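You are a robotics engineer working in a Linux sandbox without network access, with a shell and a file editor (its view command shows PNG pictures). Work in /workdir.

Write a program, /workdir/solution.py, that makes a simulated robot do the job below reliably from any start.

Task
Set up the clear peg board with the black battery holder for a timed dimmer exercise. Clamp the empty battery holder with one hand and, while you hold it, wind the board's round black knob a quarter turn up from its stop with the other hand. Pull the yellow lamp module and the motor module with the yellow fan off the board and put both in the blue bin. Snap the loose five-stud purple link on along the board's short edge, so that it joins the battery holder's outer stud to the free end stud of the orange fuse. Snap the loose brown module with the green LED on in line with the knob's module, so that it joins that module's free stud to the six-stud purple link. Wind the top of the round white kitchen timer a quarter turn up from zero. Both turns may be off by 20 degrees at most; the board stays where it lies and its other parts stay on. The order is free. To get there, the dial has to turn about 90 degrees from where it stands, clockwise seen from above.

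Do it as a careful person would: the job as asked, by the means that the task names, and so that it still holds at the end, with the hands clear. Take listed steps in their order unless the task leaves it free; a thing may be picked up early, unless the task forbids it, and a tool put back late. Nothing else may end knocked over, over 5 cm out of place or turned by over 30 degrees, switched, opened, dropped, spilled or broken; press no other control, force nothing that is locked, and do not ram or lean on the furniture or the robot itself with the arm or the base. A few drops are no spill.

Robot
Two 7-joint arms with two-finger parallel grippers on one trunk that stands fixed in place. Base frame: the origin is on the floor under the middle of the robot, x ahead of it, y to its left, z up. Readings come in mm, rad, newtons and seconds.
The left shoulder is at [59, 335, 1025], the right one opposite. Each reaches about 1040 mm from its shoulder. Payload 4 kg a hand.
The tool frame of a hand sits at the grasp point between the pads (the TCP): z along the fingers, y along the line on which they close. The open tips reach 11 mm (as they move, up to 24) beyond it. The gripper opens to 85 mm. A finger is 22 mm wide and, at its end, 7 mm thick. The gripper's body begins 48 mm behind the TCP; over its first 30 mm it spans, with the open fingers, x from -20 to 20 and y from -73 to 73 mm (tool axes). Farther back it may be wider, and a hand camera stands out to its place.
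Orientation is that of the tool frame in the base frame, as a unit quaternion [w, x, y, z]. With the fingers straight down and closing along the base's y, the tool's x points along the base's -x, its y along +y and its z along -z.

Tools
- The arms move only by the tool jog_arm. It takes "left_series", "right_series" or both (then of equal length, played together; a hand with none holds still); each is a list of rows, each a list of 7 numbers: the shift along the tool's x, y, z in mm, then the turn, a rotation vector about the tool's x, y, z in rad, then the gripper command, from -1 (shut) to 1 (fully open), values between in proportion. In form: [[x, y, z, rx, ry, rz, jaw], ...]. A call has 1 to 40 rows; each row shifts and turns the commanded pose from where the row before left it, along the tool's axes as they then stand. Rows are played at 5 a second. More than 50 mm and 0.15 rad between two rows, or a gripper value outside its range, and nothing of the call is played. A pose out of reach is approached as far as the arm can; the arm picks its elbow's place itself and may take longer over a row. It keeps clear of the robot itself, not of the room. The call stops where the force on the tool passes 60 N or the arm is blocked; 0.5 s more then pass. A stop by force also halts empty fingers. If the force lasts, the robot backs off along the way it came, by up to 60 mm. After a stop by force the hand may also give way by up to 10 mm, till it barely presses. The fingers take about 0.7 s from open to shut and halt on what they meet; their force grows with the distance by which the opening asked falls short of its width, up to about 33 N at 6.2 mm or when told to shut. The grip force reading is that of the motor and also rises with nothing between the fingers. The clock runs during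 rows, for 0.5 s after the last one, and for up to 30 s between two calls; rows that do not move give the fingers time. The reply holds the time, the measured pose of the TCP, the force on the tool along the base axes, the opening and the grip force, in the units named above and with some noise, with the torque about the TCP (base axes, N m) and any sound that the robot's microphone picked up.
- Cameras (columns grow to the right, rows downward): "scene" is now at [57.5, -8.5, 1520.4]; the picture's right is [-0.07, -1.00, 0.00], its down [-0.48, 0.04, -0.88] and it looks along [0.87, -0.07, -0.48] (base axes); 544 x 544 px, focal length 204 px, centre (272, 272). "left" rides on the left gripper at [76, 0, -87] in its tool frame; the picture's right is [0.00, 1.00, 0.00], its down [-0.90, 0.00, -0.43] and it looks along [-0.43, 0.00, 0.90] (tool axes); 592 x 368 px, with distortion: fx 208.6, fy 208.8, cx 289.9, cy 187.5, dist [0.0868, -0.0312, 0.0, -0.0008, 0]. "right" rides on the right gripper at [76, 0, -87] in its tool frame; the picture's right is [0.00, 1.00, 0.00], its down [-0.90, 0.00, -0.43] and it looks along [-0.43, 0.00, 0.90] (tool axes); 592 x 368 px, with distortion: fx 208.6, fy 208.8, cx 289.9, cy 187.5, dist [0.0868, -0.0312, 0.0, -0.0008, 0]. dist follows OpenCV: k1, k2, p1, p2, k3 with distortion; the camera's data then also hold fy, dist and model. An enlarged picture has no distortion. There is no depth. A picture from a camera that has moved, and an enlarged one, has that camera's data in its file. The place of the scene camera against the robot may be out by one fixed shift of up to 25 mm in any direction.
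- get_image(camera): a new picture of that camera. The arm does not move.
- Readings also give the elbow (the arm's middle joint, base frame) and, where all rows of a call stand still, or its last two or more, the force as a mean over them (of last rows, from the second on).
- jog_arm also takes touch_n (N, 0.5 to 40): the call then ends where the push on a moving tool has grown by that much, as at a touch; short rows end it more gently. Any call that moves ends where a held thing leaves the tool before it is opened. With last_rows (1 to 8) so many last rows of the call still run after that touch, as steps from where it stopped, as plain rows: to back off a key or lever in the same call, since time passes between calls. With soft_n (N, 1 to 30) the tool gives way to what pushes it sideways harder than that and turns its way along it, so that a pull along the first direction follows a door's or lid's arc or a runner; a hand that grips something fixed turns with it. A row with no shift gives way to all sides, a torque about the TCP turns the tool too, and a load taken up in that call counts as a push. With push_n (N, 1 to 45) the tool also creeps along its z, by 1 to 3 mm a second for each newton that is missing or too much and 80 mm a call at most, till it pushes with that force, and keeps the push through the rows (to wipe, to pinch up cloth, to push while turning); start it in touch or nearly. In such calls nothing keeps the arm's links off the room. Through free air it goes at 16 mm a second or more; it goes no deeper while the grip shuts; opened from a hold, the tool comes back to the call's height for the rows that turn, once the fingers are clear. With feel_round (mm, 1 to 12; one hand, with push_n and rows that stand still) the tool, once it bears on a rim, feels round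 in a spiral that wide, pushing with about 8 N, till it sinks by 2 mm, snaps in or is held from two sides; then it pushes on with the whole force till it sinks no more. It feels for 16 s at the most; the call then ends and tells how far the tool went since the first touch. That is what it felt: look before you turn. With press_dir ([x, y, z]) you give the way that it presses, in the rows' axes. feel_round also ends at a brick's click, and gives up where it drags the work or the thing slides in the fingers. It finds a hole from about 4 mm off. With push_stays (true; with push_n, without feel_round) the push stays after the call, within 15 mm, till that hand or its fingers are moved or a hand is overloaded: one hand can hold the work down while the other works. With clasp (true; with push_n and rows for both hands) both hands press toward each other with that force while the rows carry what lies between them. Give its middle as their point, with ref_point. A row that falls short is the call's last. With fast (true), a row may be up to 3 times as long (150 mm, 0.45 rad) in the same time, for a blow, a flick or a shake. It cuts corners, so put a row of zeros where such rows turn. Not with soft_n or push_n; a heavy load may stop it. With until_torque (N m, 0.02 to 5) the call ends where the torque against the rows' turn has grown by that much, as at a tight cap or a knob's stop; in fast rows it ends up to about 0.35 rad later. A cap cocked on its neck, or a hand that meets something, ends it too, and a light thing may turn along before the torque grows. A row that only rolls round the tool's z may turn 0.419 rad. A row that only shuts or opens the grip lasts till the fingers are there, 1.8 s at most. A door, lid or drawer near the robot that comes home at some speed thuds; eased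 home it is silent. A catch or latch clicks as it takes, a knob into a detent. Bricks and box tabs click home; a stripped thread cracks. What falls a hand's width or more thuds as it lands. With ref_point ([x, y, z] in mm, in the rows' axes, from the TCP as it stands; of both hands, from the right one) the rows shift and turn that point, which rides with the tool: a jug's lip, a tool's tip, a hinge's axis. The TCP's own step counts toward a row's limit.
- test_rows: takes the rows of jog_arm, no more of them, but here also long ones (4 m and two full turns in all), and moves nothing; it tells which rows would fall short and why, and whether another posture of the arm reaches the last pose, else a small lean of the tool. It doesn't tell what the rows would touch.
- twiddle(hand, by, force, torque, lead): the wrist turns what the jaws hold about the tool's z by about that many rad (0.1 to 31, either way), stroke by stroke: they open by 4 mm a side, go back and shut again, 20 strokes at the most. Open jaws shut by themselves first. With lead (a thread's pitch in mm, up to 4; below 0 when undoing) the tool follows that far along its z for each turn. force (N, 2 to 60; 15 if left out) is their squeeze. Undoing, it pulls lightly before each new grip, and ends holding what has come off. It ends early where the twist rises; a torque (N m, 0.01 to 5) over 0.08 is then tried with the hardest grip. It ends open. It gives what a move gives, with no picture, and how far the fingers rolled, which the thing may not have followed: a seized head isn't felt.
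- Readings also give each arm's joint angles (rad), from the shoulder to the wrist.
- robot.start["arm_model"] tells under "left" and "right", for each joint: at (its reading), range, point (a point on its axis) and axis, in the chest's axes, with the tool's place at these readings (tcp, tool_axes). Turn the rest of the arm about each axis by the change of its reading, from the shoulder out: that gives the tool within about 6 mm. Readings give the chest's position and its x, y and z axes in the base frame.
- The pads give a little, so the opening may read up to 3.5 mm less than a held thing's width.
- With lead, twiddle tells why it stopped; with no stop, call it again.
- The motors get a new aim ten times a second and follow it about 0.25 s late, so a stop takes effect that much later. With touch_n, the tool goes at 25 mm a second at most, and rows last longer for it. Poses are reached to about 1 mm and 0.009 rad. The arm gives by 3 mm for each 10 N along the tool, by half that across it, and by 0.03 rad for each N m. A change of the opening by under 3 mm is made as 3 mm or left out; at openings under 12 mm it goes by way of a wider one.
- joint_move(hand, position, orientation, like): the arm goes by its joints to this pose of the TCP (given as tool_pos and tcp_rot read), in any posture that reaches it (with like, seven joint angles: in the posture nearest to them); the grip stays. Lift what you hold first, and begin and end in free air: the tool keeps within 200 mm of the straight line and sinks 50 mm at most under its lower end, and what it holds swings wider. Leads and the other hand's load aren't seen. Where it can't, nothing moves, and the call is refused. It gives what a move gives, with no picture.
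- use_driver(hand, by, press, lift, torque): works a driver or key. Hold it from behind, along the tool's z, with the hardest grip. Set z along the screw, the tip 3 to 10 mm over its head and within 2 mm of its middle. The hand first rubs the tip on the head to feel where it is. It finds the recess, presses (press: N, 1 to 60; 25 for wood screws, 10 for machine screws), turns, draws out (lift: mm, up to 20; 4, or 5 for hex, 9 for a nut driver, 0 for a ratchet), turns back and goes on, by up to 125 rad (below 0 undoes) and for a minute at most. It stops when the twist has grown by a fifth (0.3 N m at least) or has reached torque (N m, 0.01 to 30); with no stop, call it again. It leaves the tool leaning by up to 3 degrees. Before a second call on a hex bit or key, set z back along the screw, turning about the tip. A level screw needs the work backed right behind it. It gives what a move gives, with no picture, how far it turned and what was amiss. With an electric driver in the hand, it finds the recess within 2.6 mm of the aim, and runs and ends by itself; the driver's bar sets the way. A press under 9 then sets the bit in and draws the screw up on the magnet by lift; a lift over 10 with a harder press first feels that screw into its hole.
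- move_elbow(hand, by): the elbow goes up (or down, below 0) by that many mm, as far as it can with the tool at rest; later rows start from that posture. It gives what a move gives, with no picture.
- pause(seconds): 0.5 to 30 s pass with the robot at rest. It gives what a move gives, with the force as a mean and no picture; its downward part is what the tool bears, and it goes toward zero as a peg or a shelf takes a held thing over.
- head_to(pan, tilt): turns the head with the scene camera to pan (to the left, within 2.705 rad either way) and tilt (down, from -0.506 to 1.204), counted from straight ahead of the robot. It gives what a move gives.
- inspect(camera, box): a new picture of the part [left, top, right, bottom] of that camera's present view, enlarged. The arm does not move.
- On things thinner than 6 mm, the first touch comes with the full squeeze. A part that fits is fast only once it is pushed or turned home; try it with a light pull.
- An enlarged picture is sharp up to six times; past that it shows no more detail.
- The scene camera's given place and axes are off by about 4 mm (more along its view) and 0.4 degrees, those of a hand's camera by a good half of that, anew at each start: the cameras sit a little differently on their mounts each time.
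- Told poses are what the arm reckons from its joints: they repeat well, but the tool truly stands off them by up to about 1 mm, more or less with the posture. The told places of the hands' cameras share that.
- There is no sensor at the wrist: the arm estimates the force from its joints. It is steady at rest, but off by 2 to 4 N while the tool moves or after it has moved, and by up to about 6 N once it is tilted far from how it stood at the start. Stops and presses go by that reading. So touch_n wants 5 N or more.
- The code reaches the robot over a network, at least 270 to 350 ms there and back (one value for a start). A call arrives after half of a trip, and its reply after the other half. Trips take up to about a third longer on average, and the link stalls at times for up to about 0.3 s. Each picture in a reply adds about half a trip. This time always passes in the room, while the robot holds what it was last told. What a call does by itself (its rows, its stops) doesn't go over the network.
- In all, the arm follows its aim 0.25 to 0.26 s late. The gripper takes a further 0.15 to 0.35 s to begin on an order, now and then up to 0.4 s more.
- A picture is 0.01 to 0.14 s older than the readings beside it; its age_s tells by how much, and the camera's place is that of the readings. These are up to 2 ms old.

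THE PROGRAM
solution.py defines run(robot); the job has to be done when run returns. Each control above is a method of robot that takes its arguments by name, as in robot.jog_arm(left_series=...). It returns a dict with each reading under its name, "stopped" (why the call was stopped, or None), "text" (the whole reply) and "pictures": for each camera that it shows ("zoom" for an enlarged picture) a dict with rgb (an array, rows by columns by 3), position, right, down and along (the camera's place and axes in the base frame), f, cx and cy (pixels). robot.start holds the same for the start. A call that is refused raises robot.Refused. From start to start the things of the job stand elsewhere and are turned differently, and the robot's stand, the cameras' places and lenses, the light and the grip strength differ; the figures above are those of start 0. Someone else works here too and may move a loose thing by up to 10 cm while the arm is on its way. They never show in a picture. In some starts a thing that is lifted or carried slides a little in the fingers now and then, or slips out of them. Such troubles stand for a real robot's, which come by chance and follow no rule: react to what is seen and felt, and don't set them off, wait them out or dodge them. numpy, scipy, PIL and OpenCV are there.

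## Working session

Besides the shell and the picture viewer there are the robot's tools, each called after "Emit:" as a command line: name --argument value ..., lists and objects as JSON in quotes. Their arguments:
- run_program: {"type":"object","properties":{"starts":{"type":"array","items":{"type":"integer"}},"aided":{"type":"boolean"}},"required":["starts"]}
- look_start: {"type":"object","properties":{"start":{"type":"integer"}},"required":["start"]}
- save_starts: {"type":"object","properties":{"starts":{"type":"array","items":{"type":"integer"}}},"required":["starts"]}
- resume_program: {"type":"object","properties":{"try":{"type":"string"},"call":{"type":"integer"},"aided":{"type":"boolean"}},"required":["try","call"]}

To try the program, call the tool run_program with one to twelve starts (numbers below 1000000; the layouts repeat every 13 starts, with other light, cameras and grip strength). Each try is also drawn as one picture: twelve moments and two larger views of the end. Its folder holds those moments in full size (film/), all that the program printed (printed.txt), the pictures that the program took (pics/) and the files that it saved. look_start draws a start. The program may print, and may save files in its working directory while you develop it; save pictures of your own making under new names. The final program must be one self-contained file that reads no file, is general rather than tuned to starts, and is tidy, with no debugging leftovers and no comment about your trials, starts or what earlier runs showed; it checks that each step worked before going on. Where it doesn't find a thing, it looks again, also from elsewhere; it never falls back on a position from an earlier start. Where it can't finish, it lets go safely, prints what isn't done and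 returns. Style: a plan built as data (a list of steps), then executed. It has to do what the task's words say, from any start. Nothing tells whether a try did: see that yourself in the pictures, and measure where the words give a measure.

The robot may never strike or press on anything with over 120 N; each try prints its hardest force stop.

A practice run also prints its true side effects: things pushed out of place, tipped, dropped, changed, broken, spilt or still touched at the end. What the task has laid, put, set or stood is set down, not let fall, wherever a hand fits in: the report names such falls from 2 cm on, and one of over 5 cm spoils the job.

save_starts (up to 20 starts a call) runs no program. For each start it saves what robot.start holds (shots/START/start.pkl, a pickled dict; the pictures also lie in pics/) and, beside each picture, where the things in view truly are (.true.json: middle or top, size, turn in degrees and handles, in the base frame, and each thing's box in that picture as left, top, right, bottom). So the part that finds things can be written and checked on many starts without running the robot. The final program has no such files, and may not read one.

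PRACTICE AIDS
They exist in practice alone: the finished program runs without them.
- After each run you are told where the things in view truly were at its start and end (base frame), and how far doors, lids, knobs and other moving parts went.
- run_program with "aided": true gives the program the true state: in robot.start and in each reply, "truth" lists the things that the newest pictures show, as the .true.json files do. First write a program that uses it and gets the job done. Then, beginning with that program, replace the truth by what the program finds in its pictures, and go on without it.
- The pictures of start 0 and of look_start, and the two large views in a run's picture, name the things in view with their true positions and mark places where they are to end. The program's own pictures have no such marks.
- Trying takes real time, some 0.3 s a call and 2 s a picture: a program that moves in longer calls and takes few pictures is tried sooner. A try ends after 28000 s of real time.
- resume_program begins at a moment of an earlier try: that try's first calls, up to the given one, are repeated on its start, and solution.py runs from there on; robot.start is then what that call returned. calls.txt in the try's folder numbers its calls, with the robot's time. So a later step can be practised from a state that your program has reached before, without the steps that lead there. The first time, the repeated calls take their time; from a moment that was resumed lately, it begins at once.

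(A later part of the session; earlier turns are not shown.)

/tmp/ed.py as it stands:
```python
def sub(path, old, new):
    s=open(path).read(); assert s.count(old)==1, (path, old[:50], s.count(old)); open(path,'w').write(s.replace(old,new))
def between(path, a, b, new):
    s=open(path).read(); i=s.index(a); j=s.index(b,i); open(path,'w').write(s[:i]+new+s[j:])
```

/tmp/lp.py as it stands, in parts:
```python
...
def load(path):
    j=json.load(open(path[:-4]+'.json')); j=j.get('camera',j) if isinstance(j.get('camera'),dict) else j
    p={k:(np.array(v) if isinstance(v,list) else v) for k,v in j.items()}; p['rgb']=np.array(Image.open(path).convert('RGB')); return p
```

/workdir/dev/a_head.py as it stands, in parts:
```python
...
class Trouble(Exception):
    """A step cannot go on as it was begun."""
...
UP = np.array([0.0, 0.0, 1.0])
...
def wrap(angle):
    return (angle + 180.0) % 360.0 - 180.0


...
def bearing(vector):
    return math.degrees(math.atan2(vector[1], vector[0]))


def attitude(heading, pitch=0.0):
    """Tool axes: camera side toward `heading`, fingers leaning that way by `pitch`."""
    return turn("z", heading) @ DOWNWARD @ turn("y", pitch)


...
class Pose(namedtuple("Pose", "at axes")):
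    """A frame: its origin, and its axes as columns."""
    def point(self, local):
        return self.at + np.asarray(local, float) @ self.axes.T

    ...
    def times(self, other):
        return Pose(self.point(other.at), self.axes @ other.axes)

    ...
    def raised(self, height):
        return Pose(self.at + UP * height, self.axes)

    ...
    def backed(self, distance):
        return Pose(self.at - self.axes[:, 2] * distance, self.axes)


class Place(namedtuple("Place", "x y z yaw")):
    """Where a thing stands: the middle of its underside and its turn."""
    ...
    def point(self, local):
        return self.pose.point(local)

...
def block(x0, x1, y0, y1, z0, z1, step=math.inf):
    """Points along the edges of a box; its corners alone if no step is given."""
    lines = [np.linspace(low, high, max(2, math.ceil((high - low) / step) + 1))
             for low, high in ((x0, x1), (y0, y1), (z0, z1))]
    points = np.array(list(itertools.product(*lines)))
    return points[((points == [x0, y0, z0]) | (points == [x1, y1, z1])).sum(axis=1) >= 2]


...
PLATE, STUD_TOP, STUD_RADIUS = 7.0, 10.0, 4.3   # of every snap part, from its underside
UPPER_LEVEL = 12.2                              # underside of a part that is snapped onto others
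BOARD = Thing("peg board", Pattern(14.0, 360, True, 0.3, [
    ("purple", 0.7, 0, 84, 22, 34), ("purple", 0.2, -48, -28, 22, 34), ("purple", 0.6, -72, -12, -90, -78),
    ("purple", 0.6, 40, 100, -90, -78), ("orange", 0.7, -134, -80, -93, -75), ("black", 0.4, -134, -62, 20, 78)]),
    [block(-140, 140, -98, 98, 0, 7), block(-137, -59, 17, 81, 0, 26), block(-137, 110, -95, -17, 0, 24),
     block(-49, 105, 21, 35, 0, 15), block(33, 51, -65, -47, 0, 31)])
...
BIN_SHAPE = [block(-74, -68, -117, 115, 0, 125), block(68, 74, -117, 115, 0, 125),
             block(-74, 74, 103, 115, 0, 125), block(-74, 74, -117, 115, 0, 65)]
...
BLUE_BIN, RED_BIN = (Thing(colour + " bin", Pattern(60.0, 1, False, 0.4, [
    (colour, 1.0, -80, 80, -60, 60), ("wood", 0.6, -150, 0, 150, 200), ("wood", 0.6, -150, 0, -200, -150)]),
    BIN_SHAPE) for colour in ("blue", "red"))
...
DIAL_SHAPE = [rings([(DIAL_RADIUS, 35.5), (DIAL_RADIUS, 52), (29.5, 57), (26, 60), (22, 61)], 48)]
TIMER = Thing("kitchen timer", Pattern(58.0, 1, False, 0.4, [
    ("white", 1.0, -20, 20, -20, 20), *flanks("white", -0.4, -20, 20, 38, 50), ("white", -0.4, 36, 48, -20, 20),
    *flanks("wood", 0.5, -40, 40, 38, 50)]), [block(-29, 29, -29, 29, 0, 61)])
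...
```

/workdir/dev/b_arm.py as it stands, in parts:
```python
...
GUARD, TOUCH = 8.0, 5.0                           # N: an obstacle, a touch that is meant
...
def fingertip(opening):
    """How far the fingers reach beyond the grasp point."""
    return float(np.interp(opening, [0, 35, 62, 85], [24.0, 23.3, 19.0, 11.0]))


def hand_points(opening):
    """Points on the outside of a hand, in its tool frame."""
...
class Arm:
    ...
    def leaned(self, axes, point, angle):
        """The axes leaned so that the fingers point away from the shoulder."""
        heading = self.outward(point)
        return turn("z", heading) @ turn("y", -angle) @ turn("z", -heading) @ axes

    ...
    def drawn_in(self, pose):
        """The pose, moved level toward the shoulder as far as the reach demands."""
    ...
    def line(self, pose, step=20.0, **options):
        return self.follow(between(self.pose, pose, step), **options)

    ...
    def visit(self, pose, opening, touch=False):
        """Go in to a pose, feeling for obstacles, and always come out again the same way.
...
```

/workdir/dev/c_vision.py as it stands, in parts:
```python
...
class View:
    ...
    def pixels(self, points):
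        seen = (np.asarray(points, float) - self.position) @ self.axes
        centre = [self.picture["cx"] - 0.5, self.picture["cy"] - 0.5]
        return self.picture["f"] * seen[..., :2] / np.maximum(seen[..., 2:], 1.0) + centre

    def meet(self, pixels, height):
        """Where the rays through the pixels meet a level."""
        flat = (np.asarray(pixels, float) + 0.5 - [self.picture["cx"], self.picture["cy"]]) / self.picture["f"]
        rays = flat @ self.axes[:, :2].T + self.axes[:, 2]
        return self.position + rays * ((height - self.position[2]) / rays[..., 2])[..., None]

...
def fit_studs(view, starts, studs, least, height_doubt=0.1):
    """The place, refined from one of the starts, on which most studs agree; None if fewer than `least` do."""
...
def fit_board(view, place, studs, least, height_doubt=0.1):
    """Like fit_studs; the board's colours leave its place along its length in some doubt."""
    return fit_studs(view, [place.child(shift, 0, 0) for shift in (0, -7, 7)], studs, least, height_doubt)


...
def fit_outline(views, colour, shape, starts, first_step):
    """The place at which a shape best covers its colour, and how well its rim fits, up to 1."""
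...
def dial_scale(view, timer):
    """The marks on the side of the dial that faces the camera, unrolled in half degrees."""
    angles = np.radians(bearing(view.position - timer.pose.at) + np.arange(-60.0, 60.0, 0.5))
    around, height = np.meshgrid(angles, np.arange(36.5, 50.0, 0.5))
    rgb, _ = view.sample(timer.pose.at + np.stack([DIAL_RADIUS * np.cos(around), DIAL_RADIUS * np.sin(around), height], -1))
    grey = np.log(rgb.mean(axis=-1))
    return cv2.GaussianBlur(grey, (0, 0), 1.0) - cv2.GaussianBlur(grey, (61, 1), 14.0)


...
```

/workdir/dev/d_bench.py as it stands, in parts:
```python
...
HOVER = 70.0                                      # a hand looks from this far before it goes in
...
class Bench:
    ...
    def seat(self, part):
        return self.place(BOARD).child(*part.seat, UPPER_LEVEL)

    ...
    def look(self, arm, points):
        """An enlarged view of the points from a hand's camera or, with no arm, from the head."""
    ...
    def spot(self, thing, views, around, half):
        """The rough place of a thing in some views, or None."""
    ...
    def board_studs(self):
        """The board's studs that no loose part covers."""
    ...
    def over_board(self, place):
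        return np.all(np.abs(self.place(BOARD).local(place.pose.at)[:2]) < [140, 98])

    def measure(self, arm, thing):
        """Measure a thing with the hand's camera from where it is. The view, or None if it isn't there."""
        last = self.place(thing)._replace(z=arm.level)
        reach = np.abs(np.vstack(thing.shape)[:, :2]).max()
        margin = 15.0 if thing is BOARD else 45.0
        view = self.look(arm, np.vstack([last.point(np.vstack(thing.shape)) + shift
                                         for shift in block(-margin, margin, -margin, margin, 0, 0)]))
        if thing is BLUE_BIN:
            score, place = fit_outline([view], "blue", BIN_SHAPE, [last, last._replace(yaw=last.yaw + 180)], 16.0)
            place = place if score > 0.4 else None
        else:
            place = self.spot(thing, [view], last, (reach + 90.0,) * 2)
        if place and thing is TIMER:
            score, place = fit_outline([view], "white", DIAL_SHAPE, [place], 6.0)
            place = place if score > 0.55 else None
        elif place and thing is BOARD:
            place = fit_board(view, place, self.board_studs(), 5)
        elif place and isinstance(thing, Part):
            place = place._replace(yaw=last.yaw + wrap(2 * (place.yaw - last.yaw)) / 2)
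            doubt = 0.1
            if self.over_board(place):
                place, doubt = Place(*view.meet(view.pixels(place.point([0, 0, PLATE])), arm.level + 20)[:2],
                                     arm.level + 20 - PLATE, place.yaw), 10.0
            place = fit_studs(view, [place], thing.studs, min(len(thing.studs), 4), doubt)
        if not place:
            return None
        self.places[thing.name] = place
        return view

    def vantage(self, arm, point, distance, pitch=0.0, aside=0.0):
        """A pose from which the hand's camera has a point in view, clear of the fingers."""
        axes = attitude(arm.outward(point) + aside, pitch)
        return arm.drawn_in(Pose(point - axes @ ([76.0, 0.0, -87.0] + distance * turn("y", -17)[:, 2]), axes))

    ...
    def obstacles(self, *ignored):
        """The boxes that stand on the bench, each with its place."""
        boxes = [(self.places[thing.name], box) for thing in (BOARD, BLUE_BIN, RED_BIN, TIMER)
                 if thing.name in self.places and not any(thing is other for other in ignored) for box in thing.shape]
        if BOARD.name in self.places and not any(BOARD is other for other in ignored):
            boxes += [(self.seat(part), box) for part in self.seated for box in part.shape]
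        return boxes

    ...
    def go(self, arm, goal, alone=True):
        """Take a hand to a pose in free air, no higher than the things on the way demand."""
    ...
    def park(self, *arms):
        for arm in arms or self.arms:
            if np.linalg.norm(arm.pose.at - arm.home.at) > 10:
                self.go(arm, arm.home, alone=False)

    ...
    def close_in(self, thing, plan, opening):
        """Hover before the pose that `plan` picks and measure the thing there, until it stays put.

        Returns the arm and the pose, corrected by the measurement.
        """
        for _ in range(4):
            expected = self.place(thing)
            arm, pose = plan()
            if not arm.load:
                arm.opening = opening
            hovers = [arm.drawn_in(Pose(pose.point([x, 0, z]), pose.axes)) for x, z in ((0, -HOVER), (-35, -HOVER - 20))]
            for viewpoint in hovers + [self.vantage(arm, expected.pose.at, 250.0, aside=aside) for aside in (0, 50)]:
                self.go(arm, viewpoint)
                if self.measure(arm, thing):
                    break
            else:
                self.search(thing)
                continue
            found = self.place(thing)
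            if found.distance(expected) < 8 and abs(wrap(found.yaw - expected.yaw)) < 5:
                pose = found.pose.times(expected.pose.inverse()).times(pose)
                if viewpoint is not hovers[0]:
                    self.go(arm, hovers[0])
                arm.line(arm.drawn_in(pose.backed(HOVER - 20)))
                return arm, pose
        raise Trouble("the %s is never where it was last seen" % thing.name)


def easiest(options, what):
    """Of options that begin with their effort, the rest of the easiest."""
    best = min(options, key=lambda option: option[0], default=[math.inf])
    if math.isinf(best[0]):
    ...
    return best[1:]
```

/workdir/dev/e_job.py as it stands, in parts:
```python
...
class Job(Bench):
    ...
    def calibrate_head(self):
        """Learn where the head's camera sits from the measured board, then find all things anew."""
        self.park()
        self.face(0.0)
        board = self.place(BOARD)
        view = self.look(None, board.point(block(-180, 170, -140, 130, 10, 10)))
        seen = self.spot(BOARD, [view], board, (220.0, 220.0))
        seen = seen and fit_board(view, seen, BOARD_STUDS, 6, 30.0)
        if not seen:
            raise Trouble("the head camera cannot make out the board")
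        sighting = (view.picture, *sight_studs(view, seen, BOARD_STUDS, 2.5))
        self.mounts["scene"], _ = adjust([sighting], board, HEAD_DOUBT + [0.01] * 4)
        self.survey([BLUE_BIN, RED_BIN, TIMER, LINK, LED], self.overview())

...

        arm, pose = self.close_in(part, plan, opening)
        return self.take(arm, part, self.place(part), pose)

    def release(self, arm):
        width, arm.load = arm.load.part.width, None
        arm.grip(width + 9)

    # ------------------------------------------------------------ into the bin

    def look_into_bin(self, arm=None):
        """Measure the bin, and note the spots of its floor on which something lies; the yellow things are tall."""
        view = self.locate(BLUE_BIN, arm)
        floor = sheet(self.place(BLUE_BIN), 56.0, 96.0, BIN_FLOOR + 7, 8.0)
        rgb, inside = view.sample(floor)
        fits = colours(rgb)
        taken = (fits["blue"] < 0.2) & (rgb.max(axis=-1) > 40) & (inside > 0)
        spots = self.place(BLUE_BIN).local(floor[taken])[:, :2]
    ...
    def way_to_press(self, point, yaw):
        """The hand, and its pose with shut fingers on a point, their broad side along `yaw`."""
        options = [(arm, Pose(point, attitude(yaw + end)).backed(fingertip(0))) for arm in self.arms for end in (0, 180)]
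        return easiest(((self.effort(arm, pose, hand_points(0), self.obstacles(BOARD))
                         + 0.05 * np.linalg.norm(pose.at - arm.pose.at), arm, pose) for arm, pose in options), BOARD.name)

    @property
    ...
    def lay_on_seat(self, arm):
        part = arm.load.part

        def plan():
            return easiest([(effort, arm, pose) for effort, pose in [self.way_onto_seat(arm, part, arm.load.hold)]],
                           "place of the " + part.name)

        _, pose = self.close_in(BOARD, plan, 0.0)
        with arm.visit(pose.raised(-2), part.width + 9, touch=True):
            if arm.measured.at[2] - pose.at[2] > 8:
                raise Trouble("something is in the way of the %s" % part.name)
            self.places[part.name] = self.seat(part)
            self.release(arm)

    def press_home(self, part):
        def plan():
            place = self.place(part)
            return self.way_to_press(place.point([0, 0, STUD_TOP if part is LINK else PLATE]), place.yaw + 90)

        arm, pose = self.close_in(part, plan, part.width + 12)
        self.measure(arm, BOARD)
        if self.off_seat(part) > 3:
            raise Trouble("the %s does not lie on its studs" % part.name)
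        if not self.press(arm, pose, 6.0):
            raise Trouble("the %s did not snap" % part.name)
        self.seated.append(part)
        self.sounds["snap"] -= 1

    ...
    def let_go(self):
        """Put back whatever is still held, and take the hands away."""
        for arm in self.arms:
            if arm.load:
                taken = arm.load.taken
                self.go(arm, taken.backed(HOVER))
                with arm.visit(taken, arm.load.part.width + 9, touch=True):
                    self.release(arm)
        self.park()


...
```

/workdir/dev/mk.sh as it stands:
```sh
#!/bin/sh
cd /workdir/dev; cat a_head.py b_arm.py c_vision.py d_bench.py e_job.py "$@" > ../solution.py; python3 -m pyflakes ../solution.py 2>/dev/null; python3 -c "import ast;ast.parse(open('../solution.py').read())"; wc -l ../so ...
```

View /tmp/k.png

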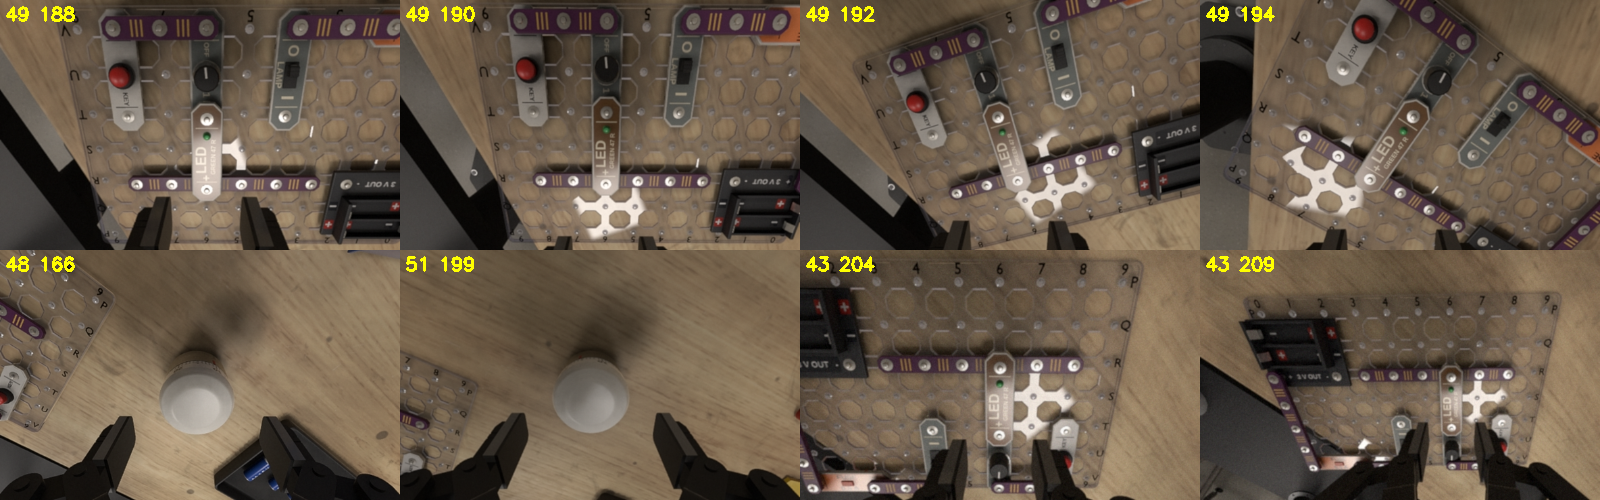

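```bash
cd /workdir/dev; python3 - <<'E'
exec(open('/tmp/ed.py').read())
sub('c_vision.py','grey = np.log(rgb.mean(axis=-1))','grey = np.log(rgb.mean(axis=-1) + 4.0)')
between('d_bench.py','    def measure(self','    def vantage','''    def fit_part(self, view, part, rough, level):
        """A loose part's place from its studs. On the board its height has to be measured too."""
        height, doubt = (level + UPPER_LEVEL, 10.0) if self.over_board(rough) else (level, 0.1)
        top = view.meet(view.pixels(rough.point([0, 0, PLATE])), height + PLATE)
        yaw = self.place(part).yaw + wrap(2 * (rough.yaw - self.place(part).yaw)) / 2
        return fit_studs(view, [Place(*top[:2], height, yaw)], part.studs, min(len(part.studs), 4), doubt)

    def measure(self, arm, thing):
        """Measure a thing with the hand's camera from where it is. The view, or None if it isn't there."""
        last = self.place(thing)._replace(z=arm.level)
        reach = np.abs(np.vstack(thing.shape)[:, :2]).max()
        margin = 15.0 if thing is BOARD else 45.0
        view = self.look(arm, np.vstack([last.point(np.vstack(thing.shape)) + shift
                                         for shift in block(-margin, margin, -margin, margin, 0, 0)]))
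        if thing is BLUE_BIN:
            score, place = fit_outline([view], "blue", BIN_SHAPE, [last, last._replace(yaw=last.yaw + 180)], 16.0)
            place = place if score > 0.4 else None
        else:
            place = self.spot(thing, [view], last, (reach + 90.0,) * 2)
        if place and thing is TIMER:
            score, place = fit_outline([view], "white", DIAL_SHAPE, [place], 6.0)
            place = place if score > 0.55 else None
        elif place and thing is BOARD:
            place = fit_board(view, place, self.board_studs(), 5)
        elif place and isinstance(thing, Part):
            place = self.fit_part(view, thing, place, arm.level)
        elif isinstance(thing, Part) and self.over_board(last):     # glare may hide its colour
            place = self.fit_part(view, thing, self.place(thing), arm.level)
            place = place if place and place.z > arm.level + UPPER_LEVEL - 3 else None
        if not place:
            return None
        self.places[thing.name] = place
        return view

''')
sub('d_bench.py','''            for viewpoint in hovers + [self.vantage(arm, expected.pose.at, 250.0, aside=aside) for aside in (0, 50)]:''',
'''            vantages = [self.vantage(arm, expected.pose.at, 250.0, *way) for way in ((0, 0), (35, 30), (10, -60))]
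            for viewpoint in hovers + vantages:''')
sub('e_job.py','''        options = [(arm, Pose(point, attitude(yaw + end)).backed(fingertip(0))) for arm in self.arms for end in (0, 180)]
        return easiest(((self.effort(arm, pose, hand_points(0), self.obstacles(BOARD))
                         + 0.05 * np.linalg.norm(pose.at - arm.pose.at), arm, pose) for arm, pose in options), BOARD.name)
''','''        options = []
        for arm, end, lean in itertools.product(self.arms, (0, 180), (0, 3, 6, 10, 15)):
            pose = Pose(point + UP * 0.15 * lean, arm.leaned(attitude(yaw + end), point, lean)).backed(fingertip(0))
            effort = self.effort(arm, pose, hand_points(0), self.obstacles(BOARD))
            options.append((effort + 8 * lean + 0.05 * np.linalg.norm(point - arm.pose.at), arm, pose))
        return easiest(options, BOARD.name)
''')
between('e_job.py','        with arm.visit(pose.raised(-2), part.width + 9, touch=True):','    def press_home','''        with arm.visit(pose.raised(7), part.width + 9, touch=True) as touched:
            if not touched:
                arm.line(pose.raised(-2), 3.0, touch_n=TOUCH)
                self.places[part.name] = self.seat(part)
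                self.release(arm)
        if arm.load:
            self.put_back(arm)
            raise Trouble("the %s met something above its studs" % part.name)

''')
sub('e_job.py','''    # ------------------------------------------------------------ into the bin
''','''    def put_back(self, arm):
        """Set a held part down where it was taken from."""
        part, hold, taken = arm.load
        self.go(arm, arm.drawn_in(taken.backed(HOVER)))
        with arm.visit(taken.raised(-3), part.width + 9, touch=True):
            self.release(arm)
        lying = taken.times(hold)
        self.places[part.name] = Place(*lying.at, bearing(lying.axes[:, 0]))

    # ------------------------------------------------------------ into the bin
''')
between('e_job.py','''                taken = arm.load.taken''','''        self.park()


Step''','''                self.put_back(arm)
''')
E
./mk.sh z_debug.py
```

```text
1516 ../solution.py
```

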